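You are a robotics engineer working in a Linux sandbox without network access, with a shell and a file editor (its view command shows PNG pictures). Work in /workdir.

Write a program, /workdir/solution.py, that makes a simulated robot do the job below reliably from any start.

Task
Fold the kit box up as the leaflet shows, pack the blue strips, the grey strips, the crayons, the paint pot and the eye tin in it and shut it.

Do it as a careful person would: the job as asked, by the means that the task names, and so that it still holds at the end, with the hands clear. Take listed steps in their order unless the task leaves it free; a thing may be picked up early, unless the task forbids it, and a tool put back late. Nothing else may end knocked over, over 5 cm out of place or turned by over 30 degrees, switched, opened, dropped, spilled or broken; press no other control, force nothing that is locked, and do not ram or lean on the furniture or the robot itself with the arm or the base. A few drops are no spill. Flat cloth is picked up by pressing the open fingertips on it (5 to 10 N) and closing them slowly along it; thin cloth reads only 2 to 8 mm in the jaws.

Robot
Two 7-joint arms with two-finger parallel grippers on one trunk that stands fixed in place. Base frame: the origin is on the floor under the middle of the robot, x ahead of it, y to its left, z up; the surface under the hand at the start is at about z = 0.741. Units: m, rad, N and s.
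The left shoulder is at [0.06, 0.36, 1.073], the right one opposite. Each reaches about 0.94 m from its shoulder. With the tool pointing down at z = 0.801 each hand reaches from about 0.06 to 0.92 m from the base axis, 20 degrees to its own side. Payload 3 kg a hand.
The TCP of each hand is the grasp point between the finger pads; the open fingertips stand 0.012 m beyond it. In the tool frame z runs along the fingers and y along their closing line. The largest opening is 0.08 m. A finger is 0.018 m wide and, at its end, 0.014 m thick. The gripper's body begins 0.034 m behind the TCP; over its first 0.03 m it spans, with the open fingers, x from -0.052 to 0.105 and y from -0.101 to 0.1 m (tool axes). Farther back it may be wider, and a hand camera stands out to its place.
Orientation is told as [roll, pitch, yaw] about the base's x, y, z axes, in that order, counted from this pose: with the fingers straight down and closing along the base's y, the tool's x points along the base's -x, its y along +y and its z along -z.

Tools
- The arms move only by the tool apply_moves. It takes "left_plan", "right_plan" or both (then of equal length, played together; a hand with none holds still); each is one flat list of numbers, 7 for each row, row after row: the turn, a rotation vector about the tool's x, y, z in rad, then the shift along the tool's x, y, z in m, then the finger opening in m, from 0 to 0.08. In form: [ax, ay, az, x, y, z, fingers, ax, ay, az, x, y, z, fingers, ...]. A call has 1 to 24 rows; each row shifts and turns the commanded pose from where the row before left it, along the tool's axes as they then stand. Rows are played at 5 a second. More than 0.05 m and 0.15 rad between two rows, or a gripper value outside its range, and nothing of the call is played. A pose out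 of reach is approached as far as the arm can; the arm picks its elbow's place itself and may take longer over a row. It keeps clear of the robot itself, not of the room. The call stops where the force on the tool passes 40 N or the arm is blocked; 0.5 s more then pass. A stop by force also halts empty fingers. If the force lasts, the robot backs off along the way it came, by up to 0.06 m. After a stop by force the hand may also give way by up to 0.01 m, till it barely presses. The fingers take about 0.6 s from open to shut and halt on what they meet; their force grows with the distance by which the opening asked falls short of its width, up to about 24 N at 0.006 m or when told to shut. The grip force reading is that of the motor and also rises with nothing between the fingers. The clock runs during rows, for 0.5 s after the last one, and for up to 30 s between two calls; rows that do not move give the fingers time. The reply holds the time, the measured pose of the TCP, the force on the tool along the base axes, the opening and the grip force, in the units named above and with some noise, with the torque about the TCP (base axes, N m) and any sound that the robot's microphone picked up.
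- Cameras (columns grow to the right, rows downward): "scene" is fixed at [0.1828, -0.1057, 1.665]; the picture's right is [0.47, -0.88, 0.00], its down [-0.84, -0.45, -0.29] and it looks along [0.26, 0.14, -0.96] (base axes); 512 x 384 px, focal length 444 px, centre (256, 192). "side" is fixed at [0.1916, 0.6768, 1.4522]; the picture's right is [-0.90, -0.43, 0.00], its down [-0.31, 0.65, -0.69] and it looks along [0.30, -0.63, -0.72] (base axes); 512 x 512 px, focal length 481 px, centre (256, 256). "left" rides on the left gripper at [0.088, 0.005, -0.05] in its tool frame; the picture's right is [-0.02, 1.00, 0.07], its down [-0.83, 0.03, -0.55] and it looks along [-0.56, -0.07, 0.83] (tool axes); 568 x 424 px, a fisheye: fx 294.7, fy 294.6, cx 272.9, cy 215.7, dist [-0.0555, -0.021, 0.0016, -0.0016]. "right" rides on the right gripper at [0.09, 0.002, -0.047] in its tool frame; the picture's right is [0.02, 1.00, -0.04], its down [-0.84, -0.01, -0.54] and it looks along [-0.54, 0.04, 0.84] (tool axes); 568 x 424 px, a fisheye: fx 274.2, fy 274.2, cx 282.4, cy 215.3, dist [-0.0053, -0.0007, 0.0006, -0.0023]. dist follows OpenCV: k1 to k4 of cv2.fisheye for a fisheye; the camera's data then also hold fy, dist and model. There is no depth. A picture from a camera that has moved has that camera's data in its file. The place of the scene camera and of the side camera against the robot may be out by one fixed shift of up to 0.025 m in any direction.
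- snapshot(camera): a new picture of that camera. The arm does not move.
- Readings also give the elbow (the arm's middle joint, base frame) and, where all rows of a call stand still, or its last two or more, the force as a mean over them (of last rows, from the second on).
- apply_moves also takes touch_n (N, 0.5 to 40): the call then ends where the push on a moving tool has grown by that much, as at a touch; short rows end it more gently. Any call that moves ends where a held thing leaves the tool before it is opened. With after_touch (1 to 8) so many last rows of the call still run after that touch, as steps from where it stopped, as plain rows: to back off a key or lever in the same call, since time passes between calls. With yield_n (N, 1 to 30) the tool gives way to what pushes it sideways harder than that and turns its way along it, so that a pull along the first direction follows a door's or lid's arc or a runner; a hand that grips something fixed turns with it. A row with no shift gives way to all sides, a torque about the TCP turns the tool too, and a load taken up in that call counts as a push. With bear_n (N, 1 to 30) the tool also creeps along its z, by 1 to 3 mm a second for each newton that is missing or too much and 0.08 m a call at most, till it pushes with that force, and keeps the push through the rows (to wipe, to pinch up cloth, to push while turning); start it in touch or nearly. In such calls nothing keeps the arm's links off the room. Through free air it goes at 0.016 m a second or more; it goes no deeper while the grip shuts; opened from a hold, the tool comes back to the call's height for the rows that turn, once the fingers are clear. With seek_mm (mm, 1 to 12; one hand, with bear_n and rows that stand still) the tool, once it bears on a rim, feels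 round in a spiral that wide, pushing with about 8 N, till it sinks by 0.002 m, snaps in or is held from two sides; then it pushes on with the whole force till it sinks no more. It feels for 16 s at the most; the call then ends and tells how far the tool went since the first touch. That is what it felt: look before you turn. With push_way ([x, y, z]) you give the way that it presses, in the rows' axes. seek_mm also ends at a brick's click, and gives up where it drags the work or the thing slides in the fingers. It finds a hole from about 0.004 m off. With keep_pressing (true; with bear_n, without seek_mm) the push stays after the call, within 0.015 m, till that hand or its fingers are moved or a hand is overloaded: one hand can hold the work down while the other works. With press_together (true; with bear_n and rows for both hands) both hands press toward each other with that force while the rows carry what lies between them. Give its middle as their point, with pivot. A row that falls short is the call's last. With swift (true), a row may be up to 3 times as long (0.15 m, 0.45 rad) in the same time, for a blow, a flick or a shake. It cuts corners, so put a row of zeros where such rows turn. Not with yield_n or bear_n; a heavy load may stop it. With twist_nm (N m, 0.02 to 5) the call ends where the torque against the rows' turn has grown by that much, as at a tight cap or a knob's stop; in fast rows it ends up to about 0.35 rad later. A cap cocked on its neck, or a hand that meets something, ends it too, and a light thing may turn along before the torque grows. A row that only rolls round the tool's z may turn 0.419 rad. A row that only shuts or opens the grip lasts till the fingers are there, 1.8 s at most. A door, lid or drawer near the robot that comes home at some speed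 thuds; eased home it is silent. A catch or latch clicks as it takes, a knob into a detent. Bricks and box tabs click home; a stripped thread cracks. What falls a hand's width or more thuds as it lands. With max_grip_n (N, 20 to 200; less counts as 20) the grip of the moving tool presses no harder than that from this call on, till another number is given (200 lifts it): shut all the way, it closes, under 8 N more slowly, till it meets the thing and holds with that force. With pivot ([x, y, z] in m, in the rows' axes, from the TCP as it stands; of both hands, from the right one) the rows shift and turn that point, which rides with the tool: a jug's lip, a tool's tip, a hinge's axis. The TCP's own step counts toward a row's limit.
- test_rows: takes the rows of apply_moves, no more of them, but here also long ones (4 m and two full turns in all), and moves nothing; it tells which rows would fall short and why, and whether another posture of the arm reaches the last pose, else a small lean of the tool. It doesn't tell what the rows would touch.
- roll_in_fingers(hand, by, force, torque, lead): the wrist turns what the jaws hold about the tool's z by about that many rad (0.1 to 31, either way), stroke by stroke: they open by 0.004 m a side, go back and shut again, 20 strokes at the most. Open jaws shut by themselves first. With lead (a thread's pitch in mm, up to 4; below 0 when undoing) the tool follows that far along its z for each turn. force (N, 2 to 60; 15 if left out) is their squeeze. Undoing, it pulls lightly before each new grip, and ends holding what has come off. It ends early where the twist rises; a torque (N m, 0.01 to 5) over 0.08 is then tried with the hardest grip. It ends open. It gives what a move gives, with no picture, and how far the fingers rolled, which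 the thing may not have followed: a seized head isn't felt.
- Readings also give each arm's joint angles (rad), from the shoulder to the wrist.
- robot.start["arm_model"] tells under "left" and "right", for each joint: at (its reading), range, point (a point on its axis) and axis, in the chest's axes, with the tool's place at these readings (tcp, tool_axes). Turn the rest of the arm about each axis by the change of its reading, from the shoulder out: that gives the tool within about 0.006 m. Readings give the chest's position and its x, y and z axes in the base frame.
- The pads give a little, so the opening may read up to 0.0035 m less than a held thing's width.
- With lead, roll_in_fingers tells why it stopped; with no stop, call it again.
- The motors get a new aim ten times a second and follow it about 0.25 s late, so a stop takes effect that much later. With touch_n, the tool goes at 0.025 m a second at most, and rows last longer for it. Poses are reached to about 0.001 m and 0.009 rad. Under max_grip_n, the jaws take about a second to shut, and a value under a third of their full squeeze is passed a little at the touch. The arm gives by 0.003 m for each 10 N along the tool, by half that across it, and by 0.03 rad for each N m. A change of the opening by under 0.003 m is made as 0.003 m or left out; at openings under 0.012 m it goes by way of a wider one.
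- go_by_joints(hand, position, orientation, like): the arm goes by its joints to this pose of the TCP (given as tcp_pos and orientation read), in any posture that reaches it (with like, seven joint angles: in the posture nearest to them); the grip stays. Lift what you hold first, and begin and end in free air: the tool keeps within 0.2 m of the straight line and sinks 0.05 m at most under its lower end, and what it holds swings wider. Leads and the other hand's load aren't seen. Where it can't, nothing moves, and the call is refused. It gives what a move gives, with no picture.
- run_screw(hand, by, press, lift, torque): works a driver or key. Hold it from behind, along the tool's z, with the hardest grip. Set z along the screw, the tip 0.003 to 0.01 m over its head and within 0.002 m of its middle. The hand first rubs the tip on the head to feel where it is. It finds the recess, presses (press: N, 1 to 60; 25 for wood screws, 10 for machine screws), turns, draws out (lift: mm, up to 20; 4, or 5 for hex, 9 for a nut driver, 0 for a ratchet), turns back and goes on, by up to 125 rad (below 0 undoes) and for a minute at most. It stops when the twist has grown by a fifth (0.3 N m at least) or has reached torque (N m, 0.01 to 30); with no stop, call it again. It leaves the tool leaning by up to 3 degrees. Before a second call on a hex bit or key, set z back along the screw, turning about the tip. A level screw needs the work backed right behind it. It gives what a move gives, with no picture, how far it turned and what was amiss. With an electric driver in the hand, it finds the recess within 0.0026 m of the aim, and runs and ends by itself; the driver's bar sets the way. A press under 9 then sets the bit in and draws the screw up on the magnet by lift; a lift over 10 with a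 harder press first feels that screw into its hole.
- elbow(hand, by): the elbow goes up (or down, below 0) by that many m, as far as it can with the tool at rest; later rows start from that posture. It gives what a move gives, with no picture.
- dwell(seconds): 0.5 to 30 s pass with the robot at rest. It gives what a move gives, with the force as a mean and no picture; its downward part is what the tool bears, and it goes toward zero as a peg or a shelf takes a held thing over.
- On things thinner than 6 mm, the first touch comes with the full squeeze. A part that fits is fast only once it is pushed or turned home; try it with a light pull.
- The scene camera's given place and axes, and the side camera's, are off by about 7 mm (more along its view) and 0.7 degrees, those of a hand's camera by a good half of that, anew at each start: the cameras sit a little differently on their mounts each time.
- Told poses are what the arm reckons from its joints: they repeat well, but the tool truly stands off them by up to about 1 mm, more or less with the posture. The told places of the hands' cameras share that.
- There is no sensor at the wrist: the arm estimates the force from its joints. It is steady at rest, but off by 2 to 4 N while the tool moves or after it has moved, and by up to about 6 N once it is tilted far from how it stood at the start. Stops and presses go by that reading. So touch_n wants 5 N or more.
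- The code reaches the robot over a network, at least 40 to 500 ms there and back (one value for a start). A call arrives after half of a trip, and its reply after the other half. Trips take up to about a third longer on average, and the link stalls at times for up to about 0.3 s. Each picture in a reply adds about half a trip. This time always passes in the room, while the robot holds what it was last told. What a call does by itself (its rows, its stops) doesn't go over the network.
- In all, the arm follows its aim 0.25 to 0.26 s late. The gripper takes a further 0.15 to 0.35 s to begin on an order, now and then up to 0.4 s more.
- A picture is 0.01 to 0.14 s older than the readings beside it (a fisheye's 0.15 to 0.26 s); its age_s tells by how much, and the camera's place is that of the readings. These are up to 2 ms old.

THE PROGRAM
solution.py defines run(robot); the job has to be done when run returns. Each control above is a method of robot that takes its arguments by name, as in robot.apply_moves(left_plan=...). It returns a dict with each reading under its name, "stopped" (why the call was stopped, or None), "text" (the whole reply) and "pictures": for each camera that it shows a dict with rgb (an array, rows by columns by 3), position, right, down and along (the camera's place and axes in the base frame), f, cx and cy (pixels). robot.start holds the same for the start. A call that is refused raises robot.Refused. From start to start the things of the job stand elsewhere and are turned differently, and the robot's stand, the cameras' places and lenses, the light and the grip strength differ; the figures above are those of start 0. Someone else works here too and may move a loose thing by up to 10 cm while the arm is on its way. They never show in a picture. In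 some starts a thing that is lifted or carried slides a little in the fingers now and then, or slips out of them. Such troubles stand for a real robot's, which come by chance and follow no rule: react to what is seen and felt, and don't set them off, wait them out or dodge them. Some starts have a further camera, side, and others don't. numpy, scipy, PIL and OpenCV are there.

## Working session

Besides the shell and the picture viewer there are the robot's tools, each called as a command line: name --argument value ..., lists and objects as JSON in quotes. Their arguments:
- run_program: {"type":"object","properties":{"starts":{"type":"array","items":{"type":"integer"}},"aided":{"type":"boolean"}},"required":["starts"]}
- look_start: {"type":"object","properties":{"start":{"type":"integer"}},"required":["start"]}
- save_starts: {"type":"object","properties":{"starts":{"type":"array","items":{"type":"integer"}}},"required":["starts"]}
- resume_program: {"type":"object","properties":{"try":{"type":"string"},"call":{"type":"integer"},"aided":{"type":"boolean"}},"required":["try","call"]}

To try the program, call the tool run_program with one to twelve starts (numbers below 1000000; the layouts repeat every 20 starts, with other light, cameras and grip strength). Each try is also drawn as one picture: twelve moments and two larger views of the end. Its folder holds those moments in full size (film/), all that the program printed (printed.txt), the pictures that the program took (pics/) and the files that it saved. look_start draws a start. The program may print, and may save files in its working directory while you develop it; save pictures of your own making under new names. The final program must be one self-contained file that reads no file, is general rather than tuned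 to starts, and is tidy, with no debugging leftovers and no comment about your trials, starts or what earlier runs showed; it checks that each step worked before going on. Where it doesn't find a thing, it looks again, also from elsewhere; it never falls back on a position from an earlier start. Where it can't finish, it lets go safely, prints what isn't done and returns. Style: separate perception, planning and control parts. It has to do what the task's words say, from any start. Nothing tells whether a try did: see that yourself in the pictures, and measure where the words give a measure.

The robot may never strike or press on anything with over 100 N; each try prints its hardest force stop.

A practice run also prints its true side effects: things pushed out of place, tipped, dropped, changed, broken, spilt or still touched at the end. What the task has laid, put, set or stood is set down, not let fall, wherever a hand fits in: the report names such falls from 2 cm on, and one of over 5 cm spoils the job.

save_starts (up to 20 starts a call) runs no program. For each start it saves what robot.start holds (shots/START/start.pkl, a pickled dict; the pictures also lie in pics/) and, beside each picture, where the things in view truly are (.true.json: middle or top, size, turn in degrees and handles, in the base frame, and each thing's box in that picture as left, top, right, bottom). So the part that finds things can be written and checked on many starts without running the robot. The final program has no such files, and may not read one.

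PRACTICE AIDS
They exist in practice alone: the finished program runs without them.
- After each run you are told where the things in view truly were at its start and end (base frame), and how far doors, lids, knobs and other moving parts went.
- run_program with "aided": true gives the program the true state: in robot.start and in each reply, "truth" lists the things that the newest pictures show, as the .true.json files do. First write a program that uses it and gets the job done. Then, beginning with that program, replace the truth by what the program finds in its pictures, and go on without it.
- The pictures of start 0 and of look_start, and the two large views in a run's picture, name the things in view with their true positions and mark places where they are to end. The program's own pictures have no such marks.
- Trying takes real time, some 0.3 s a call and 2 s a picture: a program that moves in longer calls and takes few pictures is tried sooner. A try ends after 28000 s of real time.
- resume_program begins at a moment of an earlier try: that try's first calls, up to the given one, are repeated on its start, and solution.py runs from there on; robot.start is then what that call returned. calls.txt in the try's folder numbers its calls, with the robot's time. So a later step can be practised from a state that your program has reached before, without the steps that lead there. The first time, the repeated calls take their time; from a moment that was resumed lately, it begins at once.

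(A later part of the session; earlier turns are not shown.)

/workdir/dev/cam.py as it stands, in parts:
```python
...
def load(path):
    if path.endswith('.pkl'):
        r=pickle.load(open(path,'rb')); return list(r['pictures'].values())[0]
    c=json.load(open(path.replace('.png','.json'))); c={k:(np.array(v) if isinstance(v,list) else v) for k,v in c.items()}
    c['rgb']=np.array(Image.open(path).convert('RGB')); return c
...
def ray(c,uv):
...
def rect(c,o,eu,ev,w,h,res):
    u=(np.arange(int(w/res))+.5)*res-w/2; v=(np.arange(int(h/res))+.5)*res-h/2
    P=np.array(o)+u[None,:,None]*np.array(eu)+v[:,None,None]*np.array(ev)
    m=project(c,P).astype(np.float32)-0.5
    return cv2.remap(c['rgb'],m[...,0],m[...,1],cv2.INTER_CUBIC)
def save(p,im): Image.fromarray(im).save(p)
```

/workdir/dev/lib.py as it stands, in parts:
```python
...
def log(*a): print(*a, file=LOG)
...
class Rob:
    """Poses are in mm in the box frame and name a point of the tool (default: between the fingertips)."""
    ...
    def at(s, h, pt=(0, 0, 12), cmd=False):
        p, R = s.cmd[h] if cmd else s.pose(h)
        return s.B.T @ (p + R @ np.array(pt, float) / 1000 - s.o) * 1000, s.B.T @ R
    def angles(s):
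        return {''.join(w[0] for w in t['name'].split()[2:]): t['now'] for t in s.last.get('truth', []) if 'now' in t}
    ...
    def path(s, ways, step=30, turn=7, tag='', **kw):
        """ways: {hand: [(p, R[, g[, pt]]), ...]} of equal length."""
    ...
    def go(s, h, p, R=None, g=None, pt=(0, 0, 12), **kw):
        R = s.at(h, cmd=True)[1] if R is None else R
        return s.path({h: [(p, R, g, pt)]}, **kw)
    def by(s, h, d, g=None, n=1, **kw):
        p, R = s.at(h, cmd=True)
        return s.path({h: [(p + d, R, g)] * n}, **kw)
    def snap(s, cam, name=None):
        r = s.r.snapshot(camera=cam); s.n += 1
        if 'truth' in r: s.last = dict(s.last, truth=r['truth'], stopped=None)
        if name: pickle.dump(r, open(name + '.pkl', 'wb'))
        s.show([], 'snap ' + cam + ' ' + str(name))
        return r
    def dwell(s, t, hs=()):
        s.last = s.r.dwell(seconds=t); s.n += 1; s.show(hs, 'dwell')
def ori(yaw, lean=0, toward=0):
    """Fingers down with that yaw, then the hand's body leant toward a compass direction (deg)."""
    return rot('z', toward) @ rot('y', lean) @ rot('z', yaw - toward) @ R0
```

resume_program --try "009_start0" --call 9 --aided true

```text
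start 0: the program ran to its end; ended at 25 s after 1 calls; force stops 0; side effects: kit box is still touched; picture: runs/011_start0/film.png
truly, at the start (base frame, m): kit box middle [0.48, 0.16, 0.742], turned 0.0 degrees; blue strips middle [0.534, -0.163, 0.757], turned 83.0 degrees; kit box inside top [0.48, 0.162, 0.744], turned 0.0 degrees; grey strips middle [0.601, -0.14, 0.757], turned 68.0 degrees; crayons middle [0.418, -0.084, 0.757], turned 76.0 degrees; paint pot middle [0.501, -0.069, 0.766], turned 143.0 degrees; eye tin middle [0.451, -0.168, 0.759], turned 137.0 degrees; packing board middle [0.502, -0.129, 0.745], turned -106.0 degrees; kit box front wall middle [0.48, 0.06, 0.742], turned to -0.0 degrees (shut 90.0, open 0.0); kit box wall top middle [0.479, 0.033, 0.742], turned to -0.0 degrees (shut 90.0, open 0.0); kit box right side middle [0.585, 0.16, 0.742], turned to 0.0 degrees (shut 90.0, open 0.0); kit box right front ear middle [0.585, 0.057, 0.742], turned to -0.0 degrees (shut 90.0, open 0.0); kit box inner wall middle [0.479, 0.007, 0.742], turned to 0.0 degrees (shut 90.0, open 0.0); kit box left side middle [0.375, 0.161, 0.742], turned to 0.0 degrees (shut 90.0, open 0.0); kit box back wall middle [0.481, 0.261, 0.742], turned to -0.0 degrees (shut 90.0, open 0.0); kit box left front ear middle [0.375, 0.058, 0.742], turned to -0.0 degrees (shut 90.0, open 0.0)
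truly, at the end (base frame, m): kit box middle [0.485, 0.162, 0.742], turned -2.0 degrees; kit box inside top [0.485, 0.164, 0.744], turned -2.0 degrees; grey strips middle [0.601, -0.14, 0.757], turned 68.0 degrees; crayons middle [0.418, -0.084, 0.757], turned 76.0 degrees; eye tin middle [0.451, -0.168, 0.759], turned 137.0 degrees; kit box front wall middle [0.482, 0.062, 0.742], turned to 0.0 degrees (shut 90.0, open 0.0); kit box left back ear middle [0.383, 0.265, 0.742], turned to 0.0 degrees (shut 90.0, open 0.0); kit box wall top middle [0.481, 0.035, 0.742], turned to -0.0 degrees (shut 90.0, open 0.0); kit box left side middle [0.38, 0.165, 0.742], turned to 0.0 degrees (shut 90.0, open 0.0); kit box inner wall middle [0.48, 0.009, 0.742], turned to -0.0 degrees (shut 90.0, open 0.0); kit box back wall middle [0.488, 0.262, 0.742], turned to -0.0 degrees (shut 90.0, open 0.0); kit box left front ear middle [0.377, 0.063, 0.742], turned to 0.0 degrees (shut 90.0, open 0.0); kit box right front ear middle [0.587, 0.057, 0.742], turned to 0.0 degrees (shut 90.0, open 0.0); kit box right side middle [0.59, 0.159, 0.742], turned to 0.0 degrees (shut 90.0, open 0.0); kit box left lid wing middle [0.396, 0.363, 0.742], turned to 0.0 degrees (shut 90.0, open 0.0); kit box lid middle [0.49, 0.357, 0.742], turned to 0.0 degrees (shut 90.0, open 0.0)
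truly, parts that move: kit box front wall turns from 90 (shut) to 0 (open) degrees: -0 at the start, -0 to -0 on the way, 0 at the end; kit box wall top turns from 90 (shut) to 0 (open) degrees: -0 at the start, -0 to -0 on the way, -0 at the end; kit box right side turns from 90 (shut) to 0 (open) degrees: 0 at the start, 0 to 0 on the way, 0 at the end; kit box right front ear turns from 90 (shut) to 0 (open) degrees: -0 at the start, -0 to -0 on the way, 0 at the end; kit box inner wall turns from 90 (shut) to 0 (open) degrees: 0 at the start, 0 to 0 on the way, -0 at the end; kit box left side turns from 90 (shut) to 0 (open) degrees: 0 at the start, 0 to 0.2 on the way, 0 at the end; kit box back wall turns from 90 (shut) to 0 (open) degrees: -0 at the start, -0 to -0 on the way, -0 at the end; kit box left front ear turns from 90 (shut) to 0 (open) degrees: -0 at the start, -0 to -0 on the way, 0 at the end
```

```bash
/workdir/lastlog
```

```text
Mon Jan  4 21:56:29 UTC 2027
/workdir/runs/011_start0
#1 | l [-67.8 66 24.9] F[0.8 0.3 0.1] g80 | box[5 2 1.] y-2 t0
```

```bash
cd /workdir/dev && python3 -c "
from cam import *
import glob
ims=[load(f)['rgb'].astype(float) for f in glob.glob('../runs/003_start0/pics/0*_right.png')[0:]+glob.glob('../runs/002_start0/pics/0*_right.png')]
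m=np.mean(ims,0)
def z(im,s): return cv2.resize((np.clip(im/150,0,1)**0.6*255).astype(np.uint8),(600,600),interpolation=cv2.INTER_CUBIC)
a=z(m[305:395,100:190],6);b=z(m[305:395,360:450],6)
c=rect(load('../runs/003_start0/f2.pkl'),[.447,.05,.918],[1,0,0],[0,0,-1],.066,.066,.00011)
save('a.png',np.hstack([a,b,z(c.astype(float),1)]))
"
```

```text
(no output)
```

View /workdir/dev/a.png

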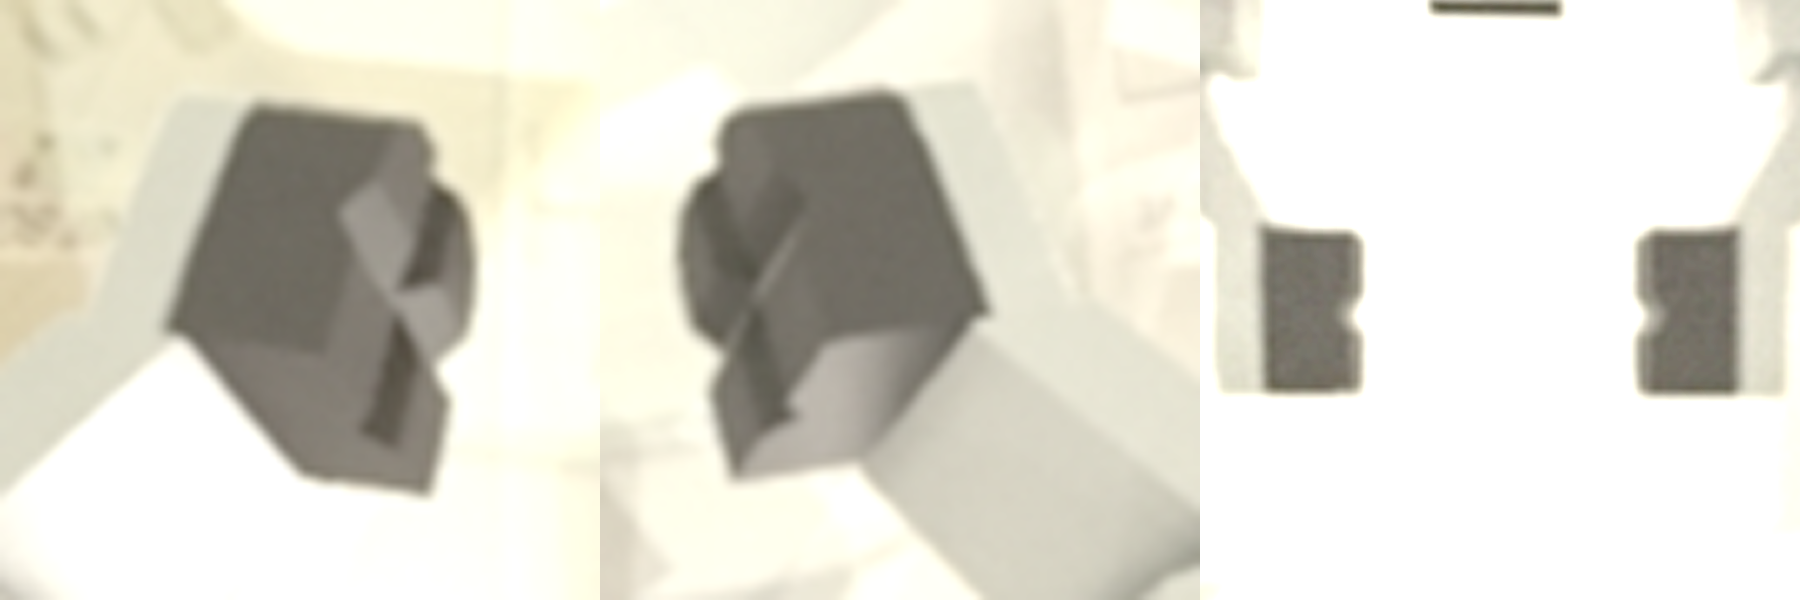

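```bash
cd /workdir/dev && python3 -c "
from cam import *
c=load('../shots/0/pics/000_side.png')
for uv in [(255,510),(418,105),(325,340)]:
    d=ray(c,uv); print(c['position']+d*(0.741-c['position'][2])/d[2])
"; cd ..; cat > dev/e4.py <<'EOF'
def run(robot):
    b = Rob(robot, [0, 0, 0.7412], 0)
    show = b.show; b.show = lambda *a: None
    h = 'left'; Y = 560
    b.go(h, [400, Y, 150], ori(0), 0)
    def down(R, z0, tag):
        b.go(h, [400, Y, z0 + 12], R); b.go(h, [400, Y, z0 + 2], R)
        b.by(h, [0, 0, -9], step=0.4, touch_n=5)
        p, Q = b.at(h); log(tag, p.round(2), Q[2].round(4), bool(b.last['stopped']))
        b.by(h, [0, 0, 12]); return p[2]
    z0 = down(ori(0), 0, 'flat')
    for tw, half in ((0, 9), (90, 14)):
        for lean in (5, 10, 20, 30 if tw == 0 else 24):
            down(ori(0, lean, tw), half * np.sin(lean * D), f'lean {lean} {tw}')
    b.go(h, [400, Y, 3], ori(0)); b.by(h, [0, 0, -9], step=0.4, touch_n=5)
    for d in (1, -1, 1, -1):
        b.by(h, [0, 25 * d, 0], step=1.5, bear_n=20, keep_pressing=True); show([h], 'slide')
    b.by(h, [0, 0, 30])
    for name, R, g, pt in (('side', ori(0), 0, (-9, 0, 12)), ('outer', ori(-90), 0, (0, 14, 12)), ('pad', ori(-90, 5, 180), 80, (0, -40, 12))):
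        b.go(h, [270, Y, 30], R, g, pt); x = 272
        for d in (5, 3, 2, 1.5, 1, 0.5) + ((8, 12, 16, 20, 25, 30) if name != 'pad' else ()):
            b.go(h, [x - (3 if d > 5 else 0), Y, z0 - d], R, g, pt)
            b.by(h, [40 if d == 5 else 11, 0, 0], step=1 if d == 5 else 0.5, touch_n=5)
            p, Q = b.at(h, pt); log(name, round(p[0], 2), round(z0 - p[2], 2), bool(b.last['stopped']))
            if b.last['stopped']: x = p[0] - 3
            b.go(h, [x, Y, p[2]], R, g, pt)
        b.by(h, [-5, 0, 60])
EOF
cat dev/lib.py dev/e4.py > solution.py
```

```text
[0.28171155 0.49134514 0.741     ]
[ 0.32331582 -0.70744505  0.741     ]
[0.2896175  0.19008469 0.741     ]
```

```bash
cd /workdir; sed -i 's/\[270, Y, 30\], R, g, pt); x = 272/[262, Y, 30], R, g, pt); x = 262/' dev/e4.py; cat dev/lib.py dev/e4.py > solution.py
```

```text
(no output)
```

run_program --starts '[0]' --aided true

```text
start 0: the program ran to its end; ended at 231 s after 140 calls; force stops 2, the hardest at 77 N; side effects: none; picture: runs/012_start0/film.png
truly, at the start (base frame, m): kit box middle [0.48, 0.16, 0.742], turned 0.0 degrees; blue strips middle [0.534, -0.163, 0.757], turned 83.0 degrees; kit box inside top [0.48, 0.162, 0.744], turned 0.0 degrees; grey strips middle [0.601, -0.14, 0.757], turned 68.0 degrees; crayons middle [0.418, -0.084, 0.757], turned 76.0 degrees; paint pot middle [0.501, -0.069, 0.766], turned 143.0 degrees; eye tin middle [0.451, -0.168, 0.759], turned 137.0 degrees; packing board middle [0.502, -0.129, 0.745], turned -106.0 degrees; kit box front wall middle [0.48, 0.06, 0.742], turned to -0.0 degrees (shut 90.0, open 0.0); kit box wall top middle [0.479, 0.033, 0.742], turned to -0.0 degrees (shut 90.0, open 0.0); kit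 box right side middle [0.585, 0.16, 0.742], turned to 0.0 degrees (shut 90.0, open 0.0); kit box right front ear middle [0.585, 0.057, 0.742], turned to -0.0 degrees (shut 90.0, open 0.0); kit box inner wall middle [0.479, 0.007, 0.742], turned to 0.0 degrees (shut 90.0, open 0.0); kit box left side middle [0.375, 0.161, 0.742], turned to 0.0 degrees (shut 90.0, open 0.0); kit box back wall middle [0.481, 0.261, 0.742], turned to -0.0 degrees (shut 90.0, open 0.0); kit box left front ear middle [0.375, 0.058, 0.742], turned to -0.0 degrees (shut 90.0, open 0.0)
truly, at the end (base frame, m): kit box middle [0.48, 0.16, 0.742], turned 0.0 degrees; blue strips middle [0.534, -0.163, 0.757], turned 83.0 degrees; kit box inside top [0.48, 0.162, 0.744], turned 0.0 degrees; grey strips middle [0.601, -0.14, 0.757], turned 68.0 degrees; crayons middle [0.418, -0.084, 0.757], turned 76.0 degrees; paint pot middle [0.501, -0.069, 0.766], turned 143.0 degrees; eye tin middle [0.451, -0.168, 0.759], turned 137.0 degrees; kit box lid flap middle [0.482, 0.446, 0.742], turned to 0.0 degrees (shut 90.0, open 0.0); kit box left lid wing middle [0.386, 0.359, 0.742], turned to 0.0 degrees (shut 90.0, open 0.0); kit box lid middle [0.481, 0.356, 0.742], turned to 0.0 degrees (shut 90.0, open 0.0); packing board middle [0.502, -0.129, 0.745], turned -106.0 degrees; kit box left back ear middle [0.376, 0.261, 0.742], turned to 0.0 degrees (shut 90.0, open 0.0); kit box right lid wing middle [0.576, 0.358, 0.742], turned to 0.0 degrees (shut 90.0, open 0.0); kit box back wall middle [0.481, 0.261, 0.742], turned to -0.0 degrees (shut 90.0, open 0.0); kit box inner wall middle [0.479, 0.007, 0.742], turned to 0.0 degrees (shut 90.0, open 0.0); kit box wall top middle [0.479, 0.033, 0.742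], turned to -0.0 degrees (shut 90.0, open 0.0)
truly, parts that move: kit box front wall turns from 90 (shut) to 0 (open) degrees: -0 at the start, -0 to -0 on the way, -0 at the end; kit box wall top turns from 90 (shut) to 0 (open) degrees: -0 at the start, -0 to -0 on the way, -0 at the end; kit box right side turns from 90 (shut) to 0 (open) degrees: 0 at the start, 0 to 0 on the way, 0 at the end; kit box right front ear turns from 90 (shut) to 0 (open) degrees: -0 at the start, -0 to -0 on the way, -0 at the end; kit box inner wall turns from 90 (shut) to 0 (open) degrees: 0 at the start, 0 to 0 on the way, 0 at the end; kit box left side turns from 90 (shut) to 0 (open) degrees: 0 at the start, 0 to 0 on the way, 0 at the end; kit box back wall turns from 90 (shut) to 0 (open) degrees: -0 at the start, -0 to -0 on the way, -0 at the end; kit box left front ear turns from 90 (shut) to 0 (open) degrees: -0 at the start, -0 to -0 on the way, -0 at the end
```

```bash
/workdir/lastlog
```

```text
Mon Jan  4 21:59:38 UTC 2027
/workdir/runs/012_start0
flat [399.4 559.58 0.1] [0 -0.002 -1.] True
lean 5 0 [400.19 560.51 0.94] [0.0839 0.001 -0.9965] True
lean 10 0 [400.35 559.7 1.59] [0.179 0.002 -0.9838] True
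lean 20 0 [399.45 560.22 3.3] [0.3373 0 -0.9414] True
lean 30 0 [400.3 560.39 4.71] [0.5003 -0.0017 -0.8658] True
lean 5 90 [400.05 559.46 1.35] [0.004 -0.0869 -0.9962] True
lean 10 90 [400.14 560.81 2.58] [-0.004 -0.1741 -0.9847] True
lean 20 90 [399.76 558.95 4.6] [0.004 -0.3373 -0.9414] True
lean 24 90 [400.24 560.28 5.65] [-0.004 -0.4096 -0.9123] True
#40 slide | l [399.1 565.5 1.4] F[-0.4 -4.1 0.8] g1.2 | box[480 160 1.] y0 t0 | STOP stopped in row 7 (left hand): the force on the tool passed its limit at 77 N (the readings are from after the stop); the commanded pose is now the measured one
#41 slide | l [400.8 550.5 0.3] F[-0.2 19.1 22.2] g0 | 
#42 slide | l [400.7 552.5 0.] F[0.7 0.3 3.5] g0 | STOP stopped in row 11 (left hand): the force on the tool passed its limit at 40 N (the readings are from after the stop); the commanded pose is now the measured one
#43 slide | l [401.3 534.2 0.1] F[-2.6 17.9 19.9] g0 | 
side 283.16 11.93 True
side 283.06 2.93 True
side 283.12 1.58 True
side 283.02 1.68 True
side 283.08 1.12 True
side 283.22 0.08 True
side 283.12 8.38 True
side 283.08 12.02 True
side 283.19 16.01 True
side 282.69 19.91 True
side 282.19 24.81 True
side 281.98 29.94 True
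outer 282.79 4.93 True
outer 282.74 3.36 True
outer 282.84 1.86 True
outer 282.88 1.43 True
outer 282.82 0.97 True
outer 282.82 0.67 True
outer 282.88 8.23 True
outer 282.9 11.6 True
outer 283.1 16 True
outer 280.32 19.87 True
outer 278.02 24.27 True
outer 274.58 30.03 True
pad 283.12 5.74 True
pad 282.96 3.39 True
pad 282.82 1.64 True
pad 283.09 0.73 True
pad 282.86 1.05 True
pad 283.06 0.38 True
```

```bash
cd /workdir
cat > dev/e3.py <<'EOF'
def run(robot):
    b = Rob(robot, [0.4803, 0.1604, 0.7413], -0.4)
    show = b.show; quiet = lambda *a: None
    h = 'left'; ok = False
    for name, R, g, pt, Y in (('outer', ori(-90, 1, 0), 0, (0, 14, 12), 66), ('pad', ori(-90, 2.7, 180), 80, (0, -40, 12), 66)):
        for off in (3, 4.5):
            b.show = quiet
            b.by(h, [-3, 0, 20])
            b.go(h, [-132, Y, 20], R, g, pt); b.go(h, [-132, Y, 3], R, g, pt)
            b.by(h, [0, 0, -8], step=0.5, touch_n=5)
            b.by(h, [20, 0, 0.2], step=1, touch_n=6)
            b.show = show; show([h], 'touch')
            p, _ = b.at(h, cmd=True)
            def arc(a, d): return (p + [47 * (1 - np.cos(a * D)) + d, 0, min(47 * np.sin(a * D), 22)], R)
            b.path({h: [arc(0, d) for d in (off / 2, off)] + [arc(a, off) for a in np.arange(2, 41, 2)]}, tag=f'{name} {off}')
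            if b.angles()['ls'] > 15: ok = True; break
        if ok: break
    if not ok: return
    b.snap('left', 'a30')
    def back():
        p, R = b.at('left')
        for k in range(3): b.by('left', [-6, 0, -3], step=4, tag='back')
        b.dwell(3)
        b.go('left', p, step=4, tag='again')
    for j in range(3):
        for k in range(3): b.by('left', [5, 0, 1], step=4)
        back()
    b.by('left', [-30, 0, 0])
    b.snap('left', 'rel'); b.dwell(5, H); b.dwell(20, H); b.snap('side', 's')
EOF
cat dev/lib.py dev/e3.py > solution.py
```

```text
(no output)
```

resume_program --try "009_start0" --call 9 --aided true

```text
start 0: the program ran to its end; ended at 67 s after 24 calls; force stops 0; side effects: kit box is still touched; picture: runs/013_start0/film.png
truly, at the start (base frame, m): kit box middle [0.48, 0.16, 0.742], turned 0.0 degrees; blue strips middle [0.534, -0.163, 0.757], turned 83.0 degrees; kit box inside top [0.48, 0.162, 0.744], turned 0.0 degrees; grey strips middle [0.601, -0.14, 0.757], turned 68.0 degrees; crayons middle [0.418, -0.084, 0.757], turned 76.0 degrees; paint pot middle [0.501, -0.069, 0.766], turned 143.0 degrees; eye tin middle [0.451, -0.168, 0.759], turned 137.0 degrees; packing board middle [0.502, -0.129, 0.745], turned -106.0 degrees; kit box front wall middle [0.48, 0.06, 0.742], turned to -0.0 degrees (shut 90.0, open 0.0); kit box wall top middle [0.479, 0.033, 0.742], turned to -0.0 degrees (shut 90.0, open 0.0); kit box right side middle [0.585, 0.16, 0.742], turned to 0.0 degrees (shut 90.0, open 0.0); kit box right front ear middle [0.585, 0.057, 0.742], turned to -0.0 degrees (shut 90.0, open 0.0); kit box inner wall middle [0.479, 0.007, 0.742], turned to 0.0 degrees (shut 90.0, open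 0.0); kit box left side middle [0.375, 0.161, 0.742], turned to 0.0 degrees (shut 90.0, open 0.0); kit box back wall middle [0.481, 0.261, 0.742], turned to -0.0 degrees (shut 90.0, open 0.0); kit box left front ear middle [0.375, 0.058, 0.742], turned to -0.0 degrees (shut 90.0, open 0.0)
truly, at the end (base frame, m): kit box middle [0.484, 0.164, 0.742], turned -1.0 degrees; kit box inside top [0.484, 0.165, 0.744], turned -1.0 degrees; grey strips middle [0.601, -0.14, 0.757], turned 68.0 degrees; crayons middle [0.418, -0.084, 0.757], turned 76.0 degrees; eye tin middle [0.451, -0.168, 0.759], turned 137.0 degrees; kit box front wall middle [0.482, 0.063, 0.742], turned to 0.1 degrees (shut 90.0, open 0.0); kit box left back ear middle [0.381, 0.265, 0.742], turned to 0.0 degrees (shut 90.0, open 0.0); kit box wall top middle [0.482, 0.036, 0.742], turned to -0.0 degrees (shut 90.0, open 0.0); kit box left side middle [0.379, 0.166, 0.742], turned to 0.0 degrees (shut 90.0, open 0.0); kit box inner wall middle [0.481, 0.01, 0.742], turned to -0.0 degrees (shut 90.0, open 0.0); kit box back wall middle [0.486, 0.264, 0.742], turned to -0.0 degrees (shut 90.0, open 0.0); kit box left front ear middle [0.377, 0.063, 0.742], turned to 0.0 degrees (shut 90.0, open 0.0); kit box right front ear middle [0.587, 0.059, 0.742], turned to 0.1 degrees (shut 90.0, open 0.0); kit box right side middle [0.589, 0.162, 0.742], turned to 0.0 degrees (shut 90.0, open 0.0); kit box left lid wing middle [0.393, 0.364, 0.742], turned to 0.0 degrees (shut 90.0, open 0.0); kit box lid middle [0.487, 0.359, 0.742], turned to -0.0 degrees (shut 90.0, open 0.0)
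truly, parts that move: kit box front wall turns from 90 (shut) to 0 (open) degrees: -0 at the start, -0 to 0.1 on the way, 0.1 at the end; kit box wall top turns from 90 (shut) to 0 (open) degrees: -0 at the start, -0 to -0 on the way, -0 at the end; kit box right side turns from 90 (shut) to 0 (open) degrees: 0 at the start, 0 to 0 on the way, 0 at the end; kit box right front ear turns from 90 (shut) to 0 (open) degrees: -0 at the start, -0 to 0.1 on the way, 0.1 at the end; kit box inner wall turns from 90 (shut) to 0 (open) degrees: 0 at the start, 0 to 0 on the way, -0 at the end; kit box left side turns from 90 (shut) to 0 (open) degrees: 0 at the start, 0 to 1.2 on the way, 0 at the end; kit box back wall turns from 90 (shut) to 0 (open) degrees: -0 at the start, -0 to -0 on the way, -0 at the end; kit box left front ear turns from 90 (shut) to 0 (open) degrees: -0 at the start, -0 to -0 on the way, 0 at the end
```

```bash
/workdir/lastlog
```

```text
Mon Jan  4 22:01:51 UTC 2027
/workdir/runs/013_start0
#5 touch | l [-144.2 65 0.5] F[2.3 0.7 0.5] g0 | box[2 3 1.] y0 t0 | STOP stopped in row 5 (left hand): touch
#6 outer 3 | l [-130.4 64.9 21.9] F[0.4 -0.2 -2.6] g0 | 
#11 touch | l [-143.7 66.4 0.2] F[1.5 1.3 -0.1] g0 | STOP stopped in row 4 (left hand): touch
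#12 outer 4.5 | l [-128.8 65.9 22.1] F[0.4 -0.4 -0.8] g0 | 
#17 touch | l [-88.2 65.7 2.7] F[0.4 1.7 -0.6] g80 | STOP stopped in row 6 (left hand): touch
#18 pad 3 | l [-74.3 65.6 25.1] F[1 -0.1 -0.9] g80 | ls=1
#23 touch | l [-86 66.1 2.6] F[2.1 1.6 -0.4] g80 | box[3 3 1.] y0 t0 | STOP stopped in row 11 (left hand): touch
#24 pad 4.5 | l [-70.1 65.8 25.1] F[-0.4 0.6 -0.9] g80 | box[4 4 1.] y-1 t0
```

```bash
cd /workdir; python3 - <<'EOF'
s=open('dev/e3.py').read()
i=s.index("    for name, R, g"); j=s.index("    if not ok: return")
s=s[:i]+'''    for name, R, g, pt, Y in (('outer', ori(-90, 1, 0), 0, (0, 14, 12), 66), ('pad', ori(-90, 2.7, 180), 80, (0, -40, 12), 66)):
        for N in (8, 12):
            b.show = quiet
            b.by(h, [-3, 0, 20])
            b.go(h, [-130, Y, 20], R, g, pt); b.go(h, [-130, Y, 3], R, g, pt); b.go(h, [-130, Y, 1.3], R, g, pt, step=0.5)
            b.by(h, [20, 0, 0], step=1, touch_n=6)
            b.by(h, [-1, 0, 0])
            b.by(h, [0, 0, -4], step=0.4, touch_n=5)
            b.show = show; show([h], 'touch')
            p, _ = b.at(h, cmd=True)
            def arc(a, d): return (p + [47 * (1 - np.cos(a * D)) + d, 0, min(47 * np.sin(a * D), 22)], R)
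            b.path({h: [arc(0.3, 0)] * 6 + [arc(a, 0) for a in np.cumsum(np.linspace(0.8, 2.2, 18))]}, tag=f'{name} {N}', bear_n=N, push_way=[float(x) for x in R.T @ [1, 0, 0]], keep_pressing=True)
            if b.angles()['ls'] > 15: ok = True; break
        if ok: break
'''+s[j:]
open('dev/e3.py','w').write(s)
EOF
cat dev/lib.py dev/e3.py > solution.py
```

```text
(no output)
```

resume_program --try "009_start0" --call 9 --aided true

```text
start 0: the program ran to its end; ended at 98 s after 38 calls; force stops 0; side effects: kit box is still touched; picture: runs/014_start0/film.png
truly, at the start (base frame, m): kit box middle [0.48, 0.16, 0.742], turned 0.0 degrees; blue strips middle [0.534, -0.163, 0.757], turned 83.0 degrees; kit box inside top [0.48, 0.162, 0.744], turned 0.0 degrees; grey strips middle [0.601, -0.14, 0.757], turned 68.0 degrees; crayons middle [0.418, -0.084, 0.757], turned 76.0 degrees; paint pot middle [0.501, -0.069, 0.766], turned 143.0 degrees; eye tin middle [0.451, -0.168, 0.759], turned 137.0 degrees; packing board middle [0.502, -0.129, 0.745], turned -106.0 degrees; kit box front wall middle [0.48, 0.06, 0.742], turned to -0.0 degrees (shut 90.0, open 0.0); kit box wall top middle [0.479, 0.033, 0.742], turned to -0.0 degrees (shut 90.0, open 0.0); kit box right side middle [0.585, 0.16, 0.742], turned to 0.0 degrees (shut 90.0, open 0.0); kit box right front ear middle [0.585, 0.057, 0.742], turned to -0.0 degrees (shut 90.0, open 0.0); kit box inner wall middle [0.479, 0.007, 0.742], turned to 0.0 degrees (shut 90.0, open 0.0); kit box left side middle [0.375, 0.161, 0.742], turned to 0.0 degrees (shut 90.0, open 0.0); kit box back wall middle [0.481, 0.261, 0.742], turned to -0.0 degrees (shut 90.0, open 0.0);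 kit box left front ear middle [0.375, 0.058, 0.742], turned to -0.0 degrees (shut 90.0, open 0.0)
truly, at the end (base frame, m): kit box middle [0.489, 0.162, 0.742], turned -3.0 degrees; kit box inside top [0.489, 0.164, 0.744], turned -3.0 degrees; grey strips middle [0.601, -0.14, 0.757], turned 68.0 degrees; crayons middle [0.418, -0.084, 0.757], turned 76.0 degrees; paint pot middle [0.501, -0.069, 0.766], turned 143.0 degrees; eye tin middle [0.451, -0.168, 0.759], turned 137.0 degrees; kit box front wall middle [0.484, 0.062, 0.743], turned to 1.0 degrees (shut 90.0, open 0.0); kit box left back ear middle [0.389, 0.267, 0.747], turned to 0.0 degrees (shut 90.0, open 0.0); kit box wall top middle [0.482, 0.035, 0.743], turned to -0.0 degrees (shut 90.0, open 0.0); kit box left side middle [0.384, 0.167, 0.747], turned to 11.0 degrees (shut 90.0, open 0.0); kit box inner wall middle [0.481, 0.009, 0.744], turned to -0.0 degrees (shut 90.0, open 0.0); kit box left front ear middle [0.379, 0.065, 0.747], turned to 0.8 degrees (shut 90.0, open 0.0); kit box right front ear middle [0.588, 0.054, 0.743], turned to 1.3 degrees (shut 90.0, open 0.0); kit box right side middle [0.594, 0.157, 0.742], turned to 0.0 degrees (shut 90.0, open 0.0); kit box back wall middle [0.494, 0.262, 0.742], turned to -0.0 degrees (shut 90.0, open 0.0); kit box left lid wing middle [0.404, 0.365, 0.742], turned to 0.0 degrees (shut 90.0, open 0.0)
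truly, parts that move: kit box front wall turns from 90 (shut) to 0 (open) degrees: -0 at the start, -0 to 1.9 on the way, 1 at the end; kit box wall top turns from 90 (shut) to 0 (open) degrees: -0 at the start, -0 to -0 on the way, -0 at the end; kit box right side turns from 90 (shut) to 0 (open) degrees: 0 at the start, 0 to 0 on the way, 0 at the end; kit box right front ear turns from 90 (shut) to 0 (open) degrees: -0 at the start, -0 to 1.7 on the way, 1.3 at the end; kit box inner wall turns from 90 (shut) to 0 (open) degrees: 0 at the start, 0 to 0 on the way, -0 at the end; kit box left side turns from 90 (shut) to 0 (open) degrees: 0 at the start, 0 to 30.4 on the way, 11 at the end; kit box back wall turns from 90 (shut) to 0 (open) degrees: -0 at the start, -1 to -0 on the way, -0 at the end; kit box left front ear turns from 90 (shut) to 0 (open) degrees: -0 at the start, -0 to 0.8 on the way, 0.8 at the end
```

```bash
/workdir/lastlog
```

```text
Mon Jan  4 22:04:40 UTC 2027
/workdir/runs/014_start0
#7 touch | l [-140.1 64.9 0.6] F[0.2 -1 0.9] g0 | box[3 3 1.] y-1 t0 | STOP stopped in row 6 (left hand): touch
#8 outer 8 | l [-130.6 66.9 19.6] F[-7.5 3.7 -1.5] g0 | bw=-1 fw=2 lfe=1 ls=18 rfe=2 | box[7 2 4.] y-2 t2
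#9 snap left a30 | bw=-1 fw=2 lfe=1 ls=18 rfe=2
#10 | l [-126.2 67.6 21.3] F[-8.2 7.6 -1.3] g0 | fw=1 lfe=1 ls=26 rfe=1 | box[8 2 1.] y-2 t0
#11 | l [-122.8 68 22.6] F[-15.4 8.8 3.4] g0 ERR[-2.2 1.1 1.] 0.3 | fw=1 lfe=1 ls=28 rfe=1 | box[9 1 1.] y-3 t0
#12 | l [-118 68.5 24.6] F[-15.4 10.7 5.6] g0 ERR[-2.4 1.6 2.] 0.4 | fw=1 lfe=1 ls=30 rfe=1 | box[11 0 1.] y-4 t0
#13 back | l [-121 68.2 21.1] F[-8.4 8.8 2.9] g0 ERR[0.5 1.3 1.5] 0.3 | fw=1 lfe=1 ls=25 rfe=1 | box[12 0 1.] y-4 t0
#14 back | l [-124 65.9 18.5] F[-0.3 2.1 -1.2] g0 ERR[3.6 -1 1.9] 0.5 | fw=1 lfe=1 ls=20 rfe=1 | box[11 0 1.] y-4 t0
#15 back | l [-129.2 65 15.5] F[1.1 -0.8 0.7] g0 ERR[4.3 -2 1.9] 0.7 | fw=1 lfe=1 ls=11 rfe=1 | box[10 1 1.] y-3 t0
#16 dwell | fw=1 lfe=1 ls=11 rfe=1
#17 again | l [-113.5 67 27.2] F[0.3 -0.7 -1.3] g0 ERR[4.5 -1.5 2.6] 0.7 | fw=1 lfe=1 ls=11 rfe=1
#18 | l [-108.8 67.1 27.7] F[0.6 0.4 -0.4] g0 ERR[4.2 -1.4 2.1] 0.7 | fw=1 lfe=1 ls=11 rfe=1
#19 | l [-104.2 66.8 29.1] F[0.6 1.8 0.1] g0 ERR[3.8 -1.7 2.5] 0.7 | fw=1 lfe=1 ls=11 rfe=1
#20 | l [-98.4 66.8 29.9] F[1.8 -0.6 -0.3] g0 ERR[4.6 -1.7 2.3] 0.7 | fw=1 lfe=1 ls=11 rfe=1
#21 back | l [-104.9 66.7 27.] F[0.5 -0.4 -0.4] g0 ERR[4.1 -1.7 2.4] 0.7 | fw=1 lfe=1 ls=11 rfe=1
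#22 back | l [-110.7 66.4 24.] F[1.7 1.4 -1.5] g0 ERR[4.3 -2.1 2.4] 0.7 | fw=1 lfe=1 ls=11 rfe=1
#23 back | l [-117.4 67.2 20.9] F[0.6 1 0.5] g0 ERR[3.6 -1.3 2.3] 0.7 | fw=1 lfe=1 ls=11 rfe=1
#24 dwell | fw=1 lfe=1 ls=11 rfe=1
#25 again | l [-94.2 65.8 32.3] F[0.1 0.6 0.2] g0 ERR[4.2 -1 2.4] 0.7 | fw=1 lfe=1 ls=11 rfe=1
#26 | l [-89.6 65.5 34.] F[0.9 1 -2.] g0 ERR[3.8 -1.3 3.1] 0.7 | fw=1 lfe=1 ls=11 rfe=1
#27 | l [-84.3 65.4 34.3] F[2 0.9 0.4] g0 ERR[4.1 -1.4 2.4] 0.7 | fw=1 lfe=1 ls=11 rfe=1
#28 | l [-79.5 65.4 36.] F[1.5 0 -0.1] g0 ERR[3.9 -1.4 3.1] 0.7 | fw=1 lfe=1 ls=11 rfe=1 | box[9 1 1.] y-3 t0
#29 back | l [-85.2 65.2 32.6] F[0.5 0.8 -0.5] g0 ERR[4.2 -1.6 2.7] 0.7 | fw=1 lfe=1 ls=11 rfe=1 | box[9 2 1.] y-3 t0
#30 back | l [-91.1 65.2 29.5] F[1.1 0.1 -1.7] g0 ERR[4.3 -1.5 2.6] 0.7 | fw=1 lfe=1 ls=11 rfe=1
#31 back | l [-97.5 65.8 26.6] F[1.6 -0.8 -0.5] g0 ERR[3.9 -1 2.7] 0.8 | fw=1 lfe=1 ls=11 rfe=1
#32 dwell | fw=1 lfe=1 ls=11 rfe=1
#33 again | l [-75.1 63.6 39.2] F[0.1 -0.2 0.1] g0 ERR[4.4 -1.9 3.2] 0.7 | fw=1 lfe=1 ls=11 rfe=1
#34 | l [-105.6 63.7 38.3] F[-0.7 1.6 -0.7] g0 ERR[3.9 -1.7 2.3] 0.7 | fw=1 lfe=1 ls=11 rfe=1
#35 snap left rel | fw=1 lfe=1 ls=11 rfe=1
#36 dwell | l [-105.6 63.7 38.4] F[0.1 1.5 -0.1] g0 ERR[3.9 -1.7 2.4] 0.7 | r [-4 -60 3.7] F[2.7 -4.5 26.6] g79.2 ERR[3.6 1.6 -0.6] 0.4 | fw=1 lfe=1 ls=11 rfe=1
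#37 dwell | l [-105.6 63.7 38.4] F[0.2 1.4 0.] g0 ERR[3.9 -1.7 2.4] 0.7 | r [-4.1 -59.8 3.7] F[2.1 -4.2 26.6] g79.2 ERR[3.5 1.8 -0.6] 0.4 | fw=1 lfe=1 ls=11 rfe=1
#38 snap side s | fw=1 lfe=1 ls=11 rfe=1
```

```bash
cd /workdir; cat > dev/e3.py <<'EOF'
def run(robot):
    b = Rob(robot, [0.4873, 0.1624, 0.7413], -2.4)
    h = 'left'; R = ori(-90, 1, 0); pt = (0, 14, 12)
    p, _ = b.at(h, pt); log(p)
    def arc(a):
        s, c = np.sin(a * D), np.cos(a * D)
        if a <= 90: return ([-81.5 - 47 * c - 1.5 * s, 62, 1.5 + 47 * s - 1.5 * c - np.interp(a, [40, 90], [0, 12])], R, 0, pt)
        return ([-81.5 - 35 * c - 1.5 * s, 62, 1.5 + 35 * s - 1.5 * c], R, 0, pt)
    d = p - arc(24)[0] + [2, 0, 0]; log(d)
    b.path({h: [(arc(a)[0] + d * np.interp(a, [40, 60], [1, 0]), R, 0, pt) for a in range(26, 61, 3)]})
    cur = 60
    def to(a):
        nonlocal cur
        b.path({h: [arc(x) for x in np.linspace(cur, a, int(abs(a - cur) / 4) + 2)[1:]]}, tag=f'to {a}'); cur = a
    for a in (75, 90, 80, 70, 60, 50, 90, 105, 120, 105, 90, 75, 60): to(a)
    b.dwell(10)
    for a in (120, 135, 150, 135, 120, 105, 90, 75): to(a)
    b.dwell(10); b.dwell(30); b.snap('side', 's')
EOF
cat dev/lib.py dev/e3.py > solution.py
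```

```text
(no output)
```

resume_program --try "014_start0" --call 17 --aided true

```text
start 0: the program ran to its end; ended at 123 s after 26 calls; force stops 2, the hardest at 50 N; side effects: kit box is still touched; picture: runs/015_start0/film.png
truly, at the start (base frame, m): kit box middle [0.48, 0.16, 0.742], turned 0.0 degrees; blue strips middle [0.534, -0.163, 0.757], turned 83.0 degrees; kit box inside top [0.48, 0.162, 0.744], turned 0.0 degrees; grey strips middle [0.601, -0.14, 0.757], turned 68.0 degrees; crayons middle [0.418, -0.084, 0.757], turned 76.0 degrees; paint pot middle [0.501, -0.069, 0.766], turned 143.0 degrees; eye tin middle [0.451, -0.168, 0.759], turned 137.0 degrees; packing board middle [0.502, -0.129, 0.745], turned -106.0 degrees; kit box front wall middle [0.48, 0.06, 0.742], turned to -0.0 degrees (shut 90.0, open 0.0); kit box wall top middle [0.479, 0.033, 0.742], turned to -0.0 degrees (shut 90.0, open 0.0); kit box right side middle [0.585, 0.16, 0.742], turned to 0.0 degrees (shut 90.0, open 0.0); kit box right front ear middle [0.585, 0.057, 0.742], turned to -0.0 degrees (shut 90.0, open 0.0); kit box inner wall middle [0.479, 0.007, 0.742], turned to 0.0 degrees (shut 90.0, open 0.0); kit box left side middle [0.375, 0.161, 0.742], turned to 0.0 degrees (shut 90.0, open 0.0); kit box back wall middle [0.481, 0.261, 0.742], turned to -0.0 degrees (shut 90.0, open 0.0); kit box left front ear middle [0.375, 0.058, 0.742], turned to -0.0 degrees (shut 90.0, open 0.0)
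truly, at the end (base frame, m): kit box middle [0.521, 0.143, 0.742], turned -15.0 degrees; kit box inside top [0.522, 0.145, 0.744], turned -15.0 degrees; crayons middle [0.418, -0.084, 0.757], turned 76.0 degrees; eye tin middle [0.451, -0.168, 0.759], turned 137.0 degrees; kit box front wall middle [0.495, 0.046, 0.742], turned to 0.5 degrees (shut 90.0, open 0.0); kit box wall top middle [0.489, 0.02, 0.743], turned to -0.0 degrees (shut 90.0, open 0.0); kit box left front ear middle [0.401, 0.069, 0.76], turned to -6.8 degrees (shut 90.0, open 0.0); kit box left side middle [0.43, 0.167, 0.762], turned to 58.1 degrees (shut 90.0, open 0.0); kit box left back ear middle [0.456, 0.263, 0.762], turned to 0.0 degrees (shut 90.0, open 0.0); kit box inner wall middle [0.482, -0.006, 0.743], turned to -0.0 degrees (shut 90.0, open 0.0); kit box right front ear middle [0.596, 0.017, 0.743], turned to 1.0 degrees (shut 90.0, open 0.0); kit box right side middle [0.623, 0.116, 0.742], turned to 0.0 degrees (shut 90.0, open 0.0); kit box back wall middle [0.547, 0.24, 0.742], turned to -0.0 degrees (shut 90.0, open 0.0); kit box left lid wing middle [0.481, 0.359, 0.742], turned to 0.0 degrees (shut 90.0, open 0.0); kit box right back ear middle [0.648, 0.212, 0.742], turned to 0.0 degrees (shut 90.0, open 0.0); kit box lid middle [0.572, 0.332, 0.742], turned to 0.0 degrees (shut 90.0, open 0.0)
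truly, parts that move: kit box front wall turns from 90 (shut) to 0 (open) degrees: -0 at the start, -0 to 1.9 on the way, 0.5 at the end; kit box wall top turns from 90 (shut) to 0 (open) degrees: -0 at the start, -0 to -0 on the way, -0 at the end; kit box right side turns from 90 (shut) to 0 (open) degrees: 0 at the start, 0 to 0 on the way, 0 at the end; kit box right front ear turns from 90 (shut) to 0 (open) degrees: -0 at the start, -0 to 1.7 on the way, 1 at the end; kit box inner wall turns from 90 (shut) to 0 (open) degrees: 0 at the start, 0 to 0 on the way, -0 at the end; kit box left side turns from 90 (shut) to 0 (open) degrees: 0 at the start, 0 to 102.9 on the way, 58.1 at the end; kit box back wall turns from 90 (shut) to 0 (open) degrees: -0 at the start, -1 to -0 on the way, -0 at the end; kit box left front ear turns from 90 (shut) to 0 (open) degrees: -0 at the start, -23.2 to 0.8 on the way, -6.8 at the end
```

```bash
/workdir/lastlog
```

```text
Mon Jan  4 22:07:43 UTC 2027
/workdir/runs/015_start0
[-125.44031885 60.60972754 19.36758675]
[1.60642262 -1.39027246 0.12128271]
#1 | l [-120.9 60.6 39.4] F[-7.6 1.3 3.7] g0 ERR[0 -1.4 2.7] 0.4 | fw=1 lfe=1 ls=54 rfe=1 | box[1 0 1.] y-2 t0
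#2 to 75 | l [-107.6 60.5 44.7] F[-7.9 3.7 13.6] g0 ERR[1.5 -1.5 6.3] 0.9 | fw=1 lfe=1 ls=72 rfe=1
#3 to 90 | l [-93.7 60.6 47.] F[-8.7 3.7 24.3] g0 ERR[3.3 -1.4 10.3] 1.2 | fw=1 lfe=-22 ls=89 rfe=1
#4 to 80 | l [-100.3 60.4 46.2] F[-2.8 3 16.8] g0 ERR[4.9 -1.6 8.] 1.3 | fw=1 lfe=-5 ls=81 rfe=1
#5 to 70 | l [-109.9 60.6 44.4] F[-4.3 3.7 10.8] g0 ERR[3.1 -1.4 6.2] 0.9 | fw=1 lfe=-5 ls=69 rfe=1
#6 to 60 | l [-117.9 60.6 40.9] F[-3.6 3.5 6.4] g0 ERR[2.4 -1.4 4.] 0.7 | fw=1 lfe=-5 ls=58 rfe=1
#7 to 50 | l [-123.5 60.4 37.7] F[-1.5 0.8 2.3] g0 ERR[3.4 -1.6 3.3] 0.8 | fw=1 lfe=-5 ls=50 rfe=1
#8 to 90 | l [-94.1 60.7 47.1] F[-9.8 4.6 24.3] g0 ERR[2.9 -1.3 10.4] 1.2 | fw=1 lfe=-23 ls=88 rfe=1
#9 to 105 | l [-86.3 60.8 43.5] F[-9.5 0 14.4] g0 ERR[1.6 -1.2 7.6] 0.8 | fw=1 lfe=-10 ls=100 rfe=1 | box[1 0 1.] y-3 t0
#10 to 120 | l [-81.6 60.8 42.4] F[-20.1 2.4 24.3] g0 ERR[-2.3 -1.2 9.6] 0.5 | fw=1 lfe=-12 ls=103 rfe=1 | box[2 -1 1.] y-3 t0
#11 to 105 | l [-85.9 60.7 41.7] F[-8.2 2.7 12.7] g0 ERR[2 -1.3 5.8] 0.8 | fw=1 lfe=-7 ls=99 rfe=1
#12 to 90 | l [-93.4 60.6 38.7] F[1 -0.6 0.4] g0 ERR[3.6 -1.4 2.] 0.7 | fw=1 lfe=-4 ls=97 rfe=1 | box[1 1 1.] y-2 t0
#13 to 75 | l [-105.8 60.5 40.9] F[1.5 -0.1 -0.4] g0 ERR[3.3 -1.5 2.5] 0.7 | fw=1 lfe=-4 ls=97 rfe=1 | box[0 1 1.] y-2 t0
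#14 to 60 | l [-116.7 60.5 38.9] F[1.4 0.1 -0.7] g0 ERR[3.6 -1.5 2.] 0.7 | fw=1 lfe=-4 ls=97 rfe=1
#15 dwell | fw=1 lfe=-4 ls=97 rfe=1
#16 to 120 | l [-81.4 61.6 38.8] F[-18.7 6.6 15.8] g0 ERR[-2.1 -0.4 6.] 0.2 | fw=1 lfe=-8 ls=101 rfe=1 | box[3 -1 1.] y-4 t0
#17 to 135 | l [-74.4 62.4 38.] F[-0.7 1.7 1.6] g0 | fw=1 lfe=-8 ls=72 rfe=1 | box[26 -13 1.] y-13 t0 | STOP stopped in row 4 (left hand): the force on the tool passed its limit at 41 N (the readings are from after the stop); the commanded pose is now the measured one
#18 to 150 | l [-70.9 61.6 27.9] F[0.5 0.4 -1.1] g0 | fw=1 lfe=-8 ls=69 rfe=1 | box[29 -18 1.] y-15 t0 | STOP stopped in row 3 (left hand): the force on the tool passed its limit at 50 N (the readings are from after the stop); the commanded pose is now the measured one
#19 to 135 | l [-71.8 61.8 28.] F[0.8 0.6 -0.9] g0 | lfe=-8 ls=61 rfe=1 | box[34 -18 1.] y-15 t0
#20 to 120 | l [-79.6 62.1 32.8] F[-0.3 0.7 -1.6] g0 | lfe=-7 ls=59 rfe=1
#21 to 105 | l [-87.5 62 36.3] F[0.7 0.8 0.1] g0 | lfe=-7 ls=58 rfe=1
#22 to 90 | l [-97.4 61.9 37.3] F[1.4 0.9 -0.2] g0 | lfe=-7 ls=58 rfe=1
#23 to 75 | l [-109.2 62 37.9] F[0.9 1.1 -0.7] g0 | lfe=-7 ls=58 rfe=1
#24 dwell | lfe=-7 ls=58 rfe=1
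#25 dwell | lfe=-7 ls=58 rfe=1
#26 snap side s | lfe=-7 ls=58 rfe=1
```

```bash
cd /workdir; cat > dev/e3.py <<'EOF'
def run(robot):
    b = Rob(robot, [0.4883, 0.1624, 0.7413], -2.4)
    h = 'left'; R = ori(-90, 10, 180); pt = (0, -40, 12)
    b.by(h, [-25, 0, 0]); b.by(h, [0, 0, 40]); b.dwell(10)
    b.by('right', [0, 0, 15]); b.go('right', [40, -64, 10], ori(90, 8, -90), 40)
    b.by('right', [0, 0, -11], step=1, touch_n=6)
    b.by('right', [0, 0, 0], n=8, bear_n=28, keep_pressing=True)
    def arc(a):
        s, c = np.sin(a * D), np.cos(a * D)
        if a <= 80: return ([-81.5 - 47 * c - 1.5 * s - 1, 62, 1.5 + 47 * s - 1.5 * c - 6], R, 80, pt)
        return ([-81.5 - 40 * c - 1.5 * s, 62, 1.5 + 40 * s - 1.5 * c + (2.5 if a > 150 else 0)], R, 80, pt)
    b.go(h, [-130, 62, 60], R, 80, pt); b.go(h, [-130, 62, 16], R, 80, pt)
    cur = 28
    def to(a):
        nonlocal cur
        b.path({h: [arc(x) for x in np.linspace(cur, a, int(abs(a - cur) / 4) + 2)[1:]]}, tag=f'to {a}'); cur = a
    for a in (45, 60, 75, 90, 40, 120, 50): to(a)
    to(120); b.dwell(20); to(50); b.dwell(10)
    for a in (135, 150, 60, 160, 170, 70): to(a)
    b.dwell(10); b.dwell(30); b.snap('side', 's')
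EOF
cat dev/lib.py dev/e3.py > solution.py
```

```text
(no output)
```

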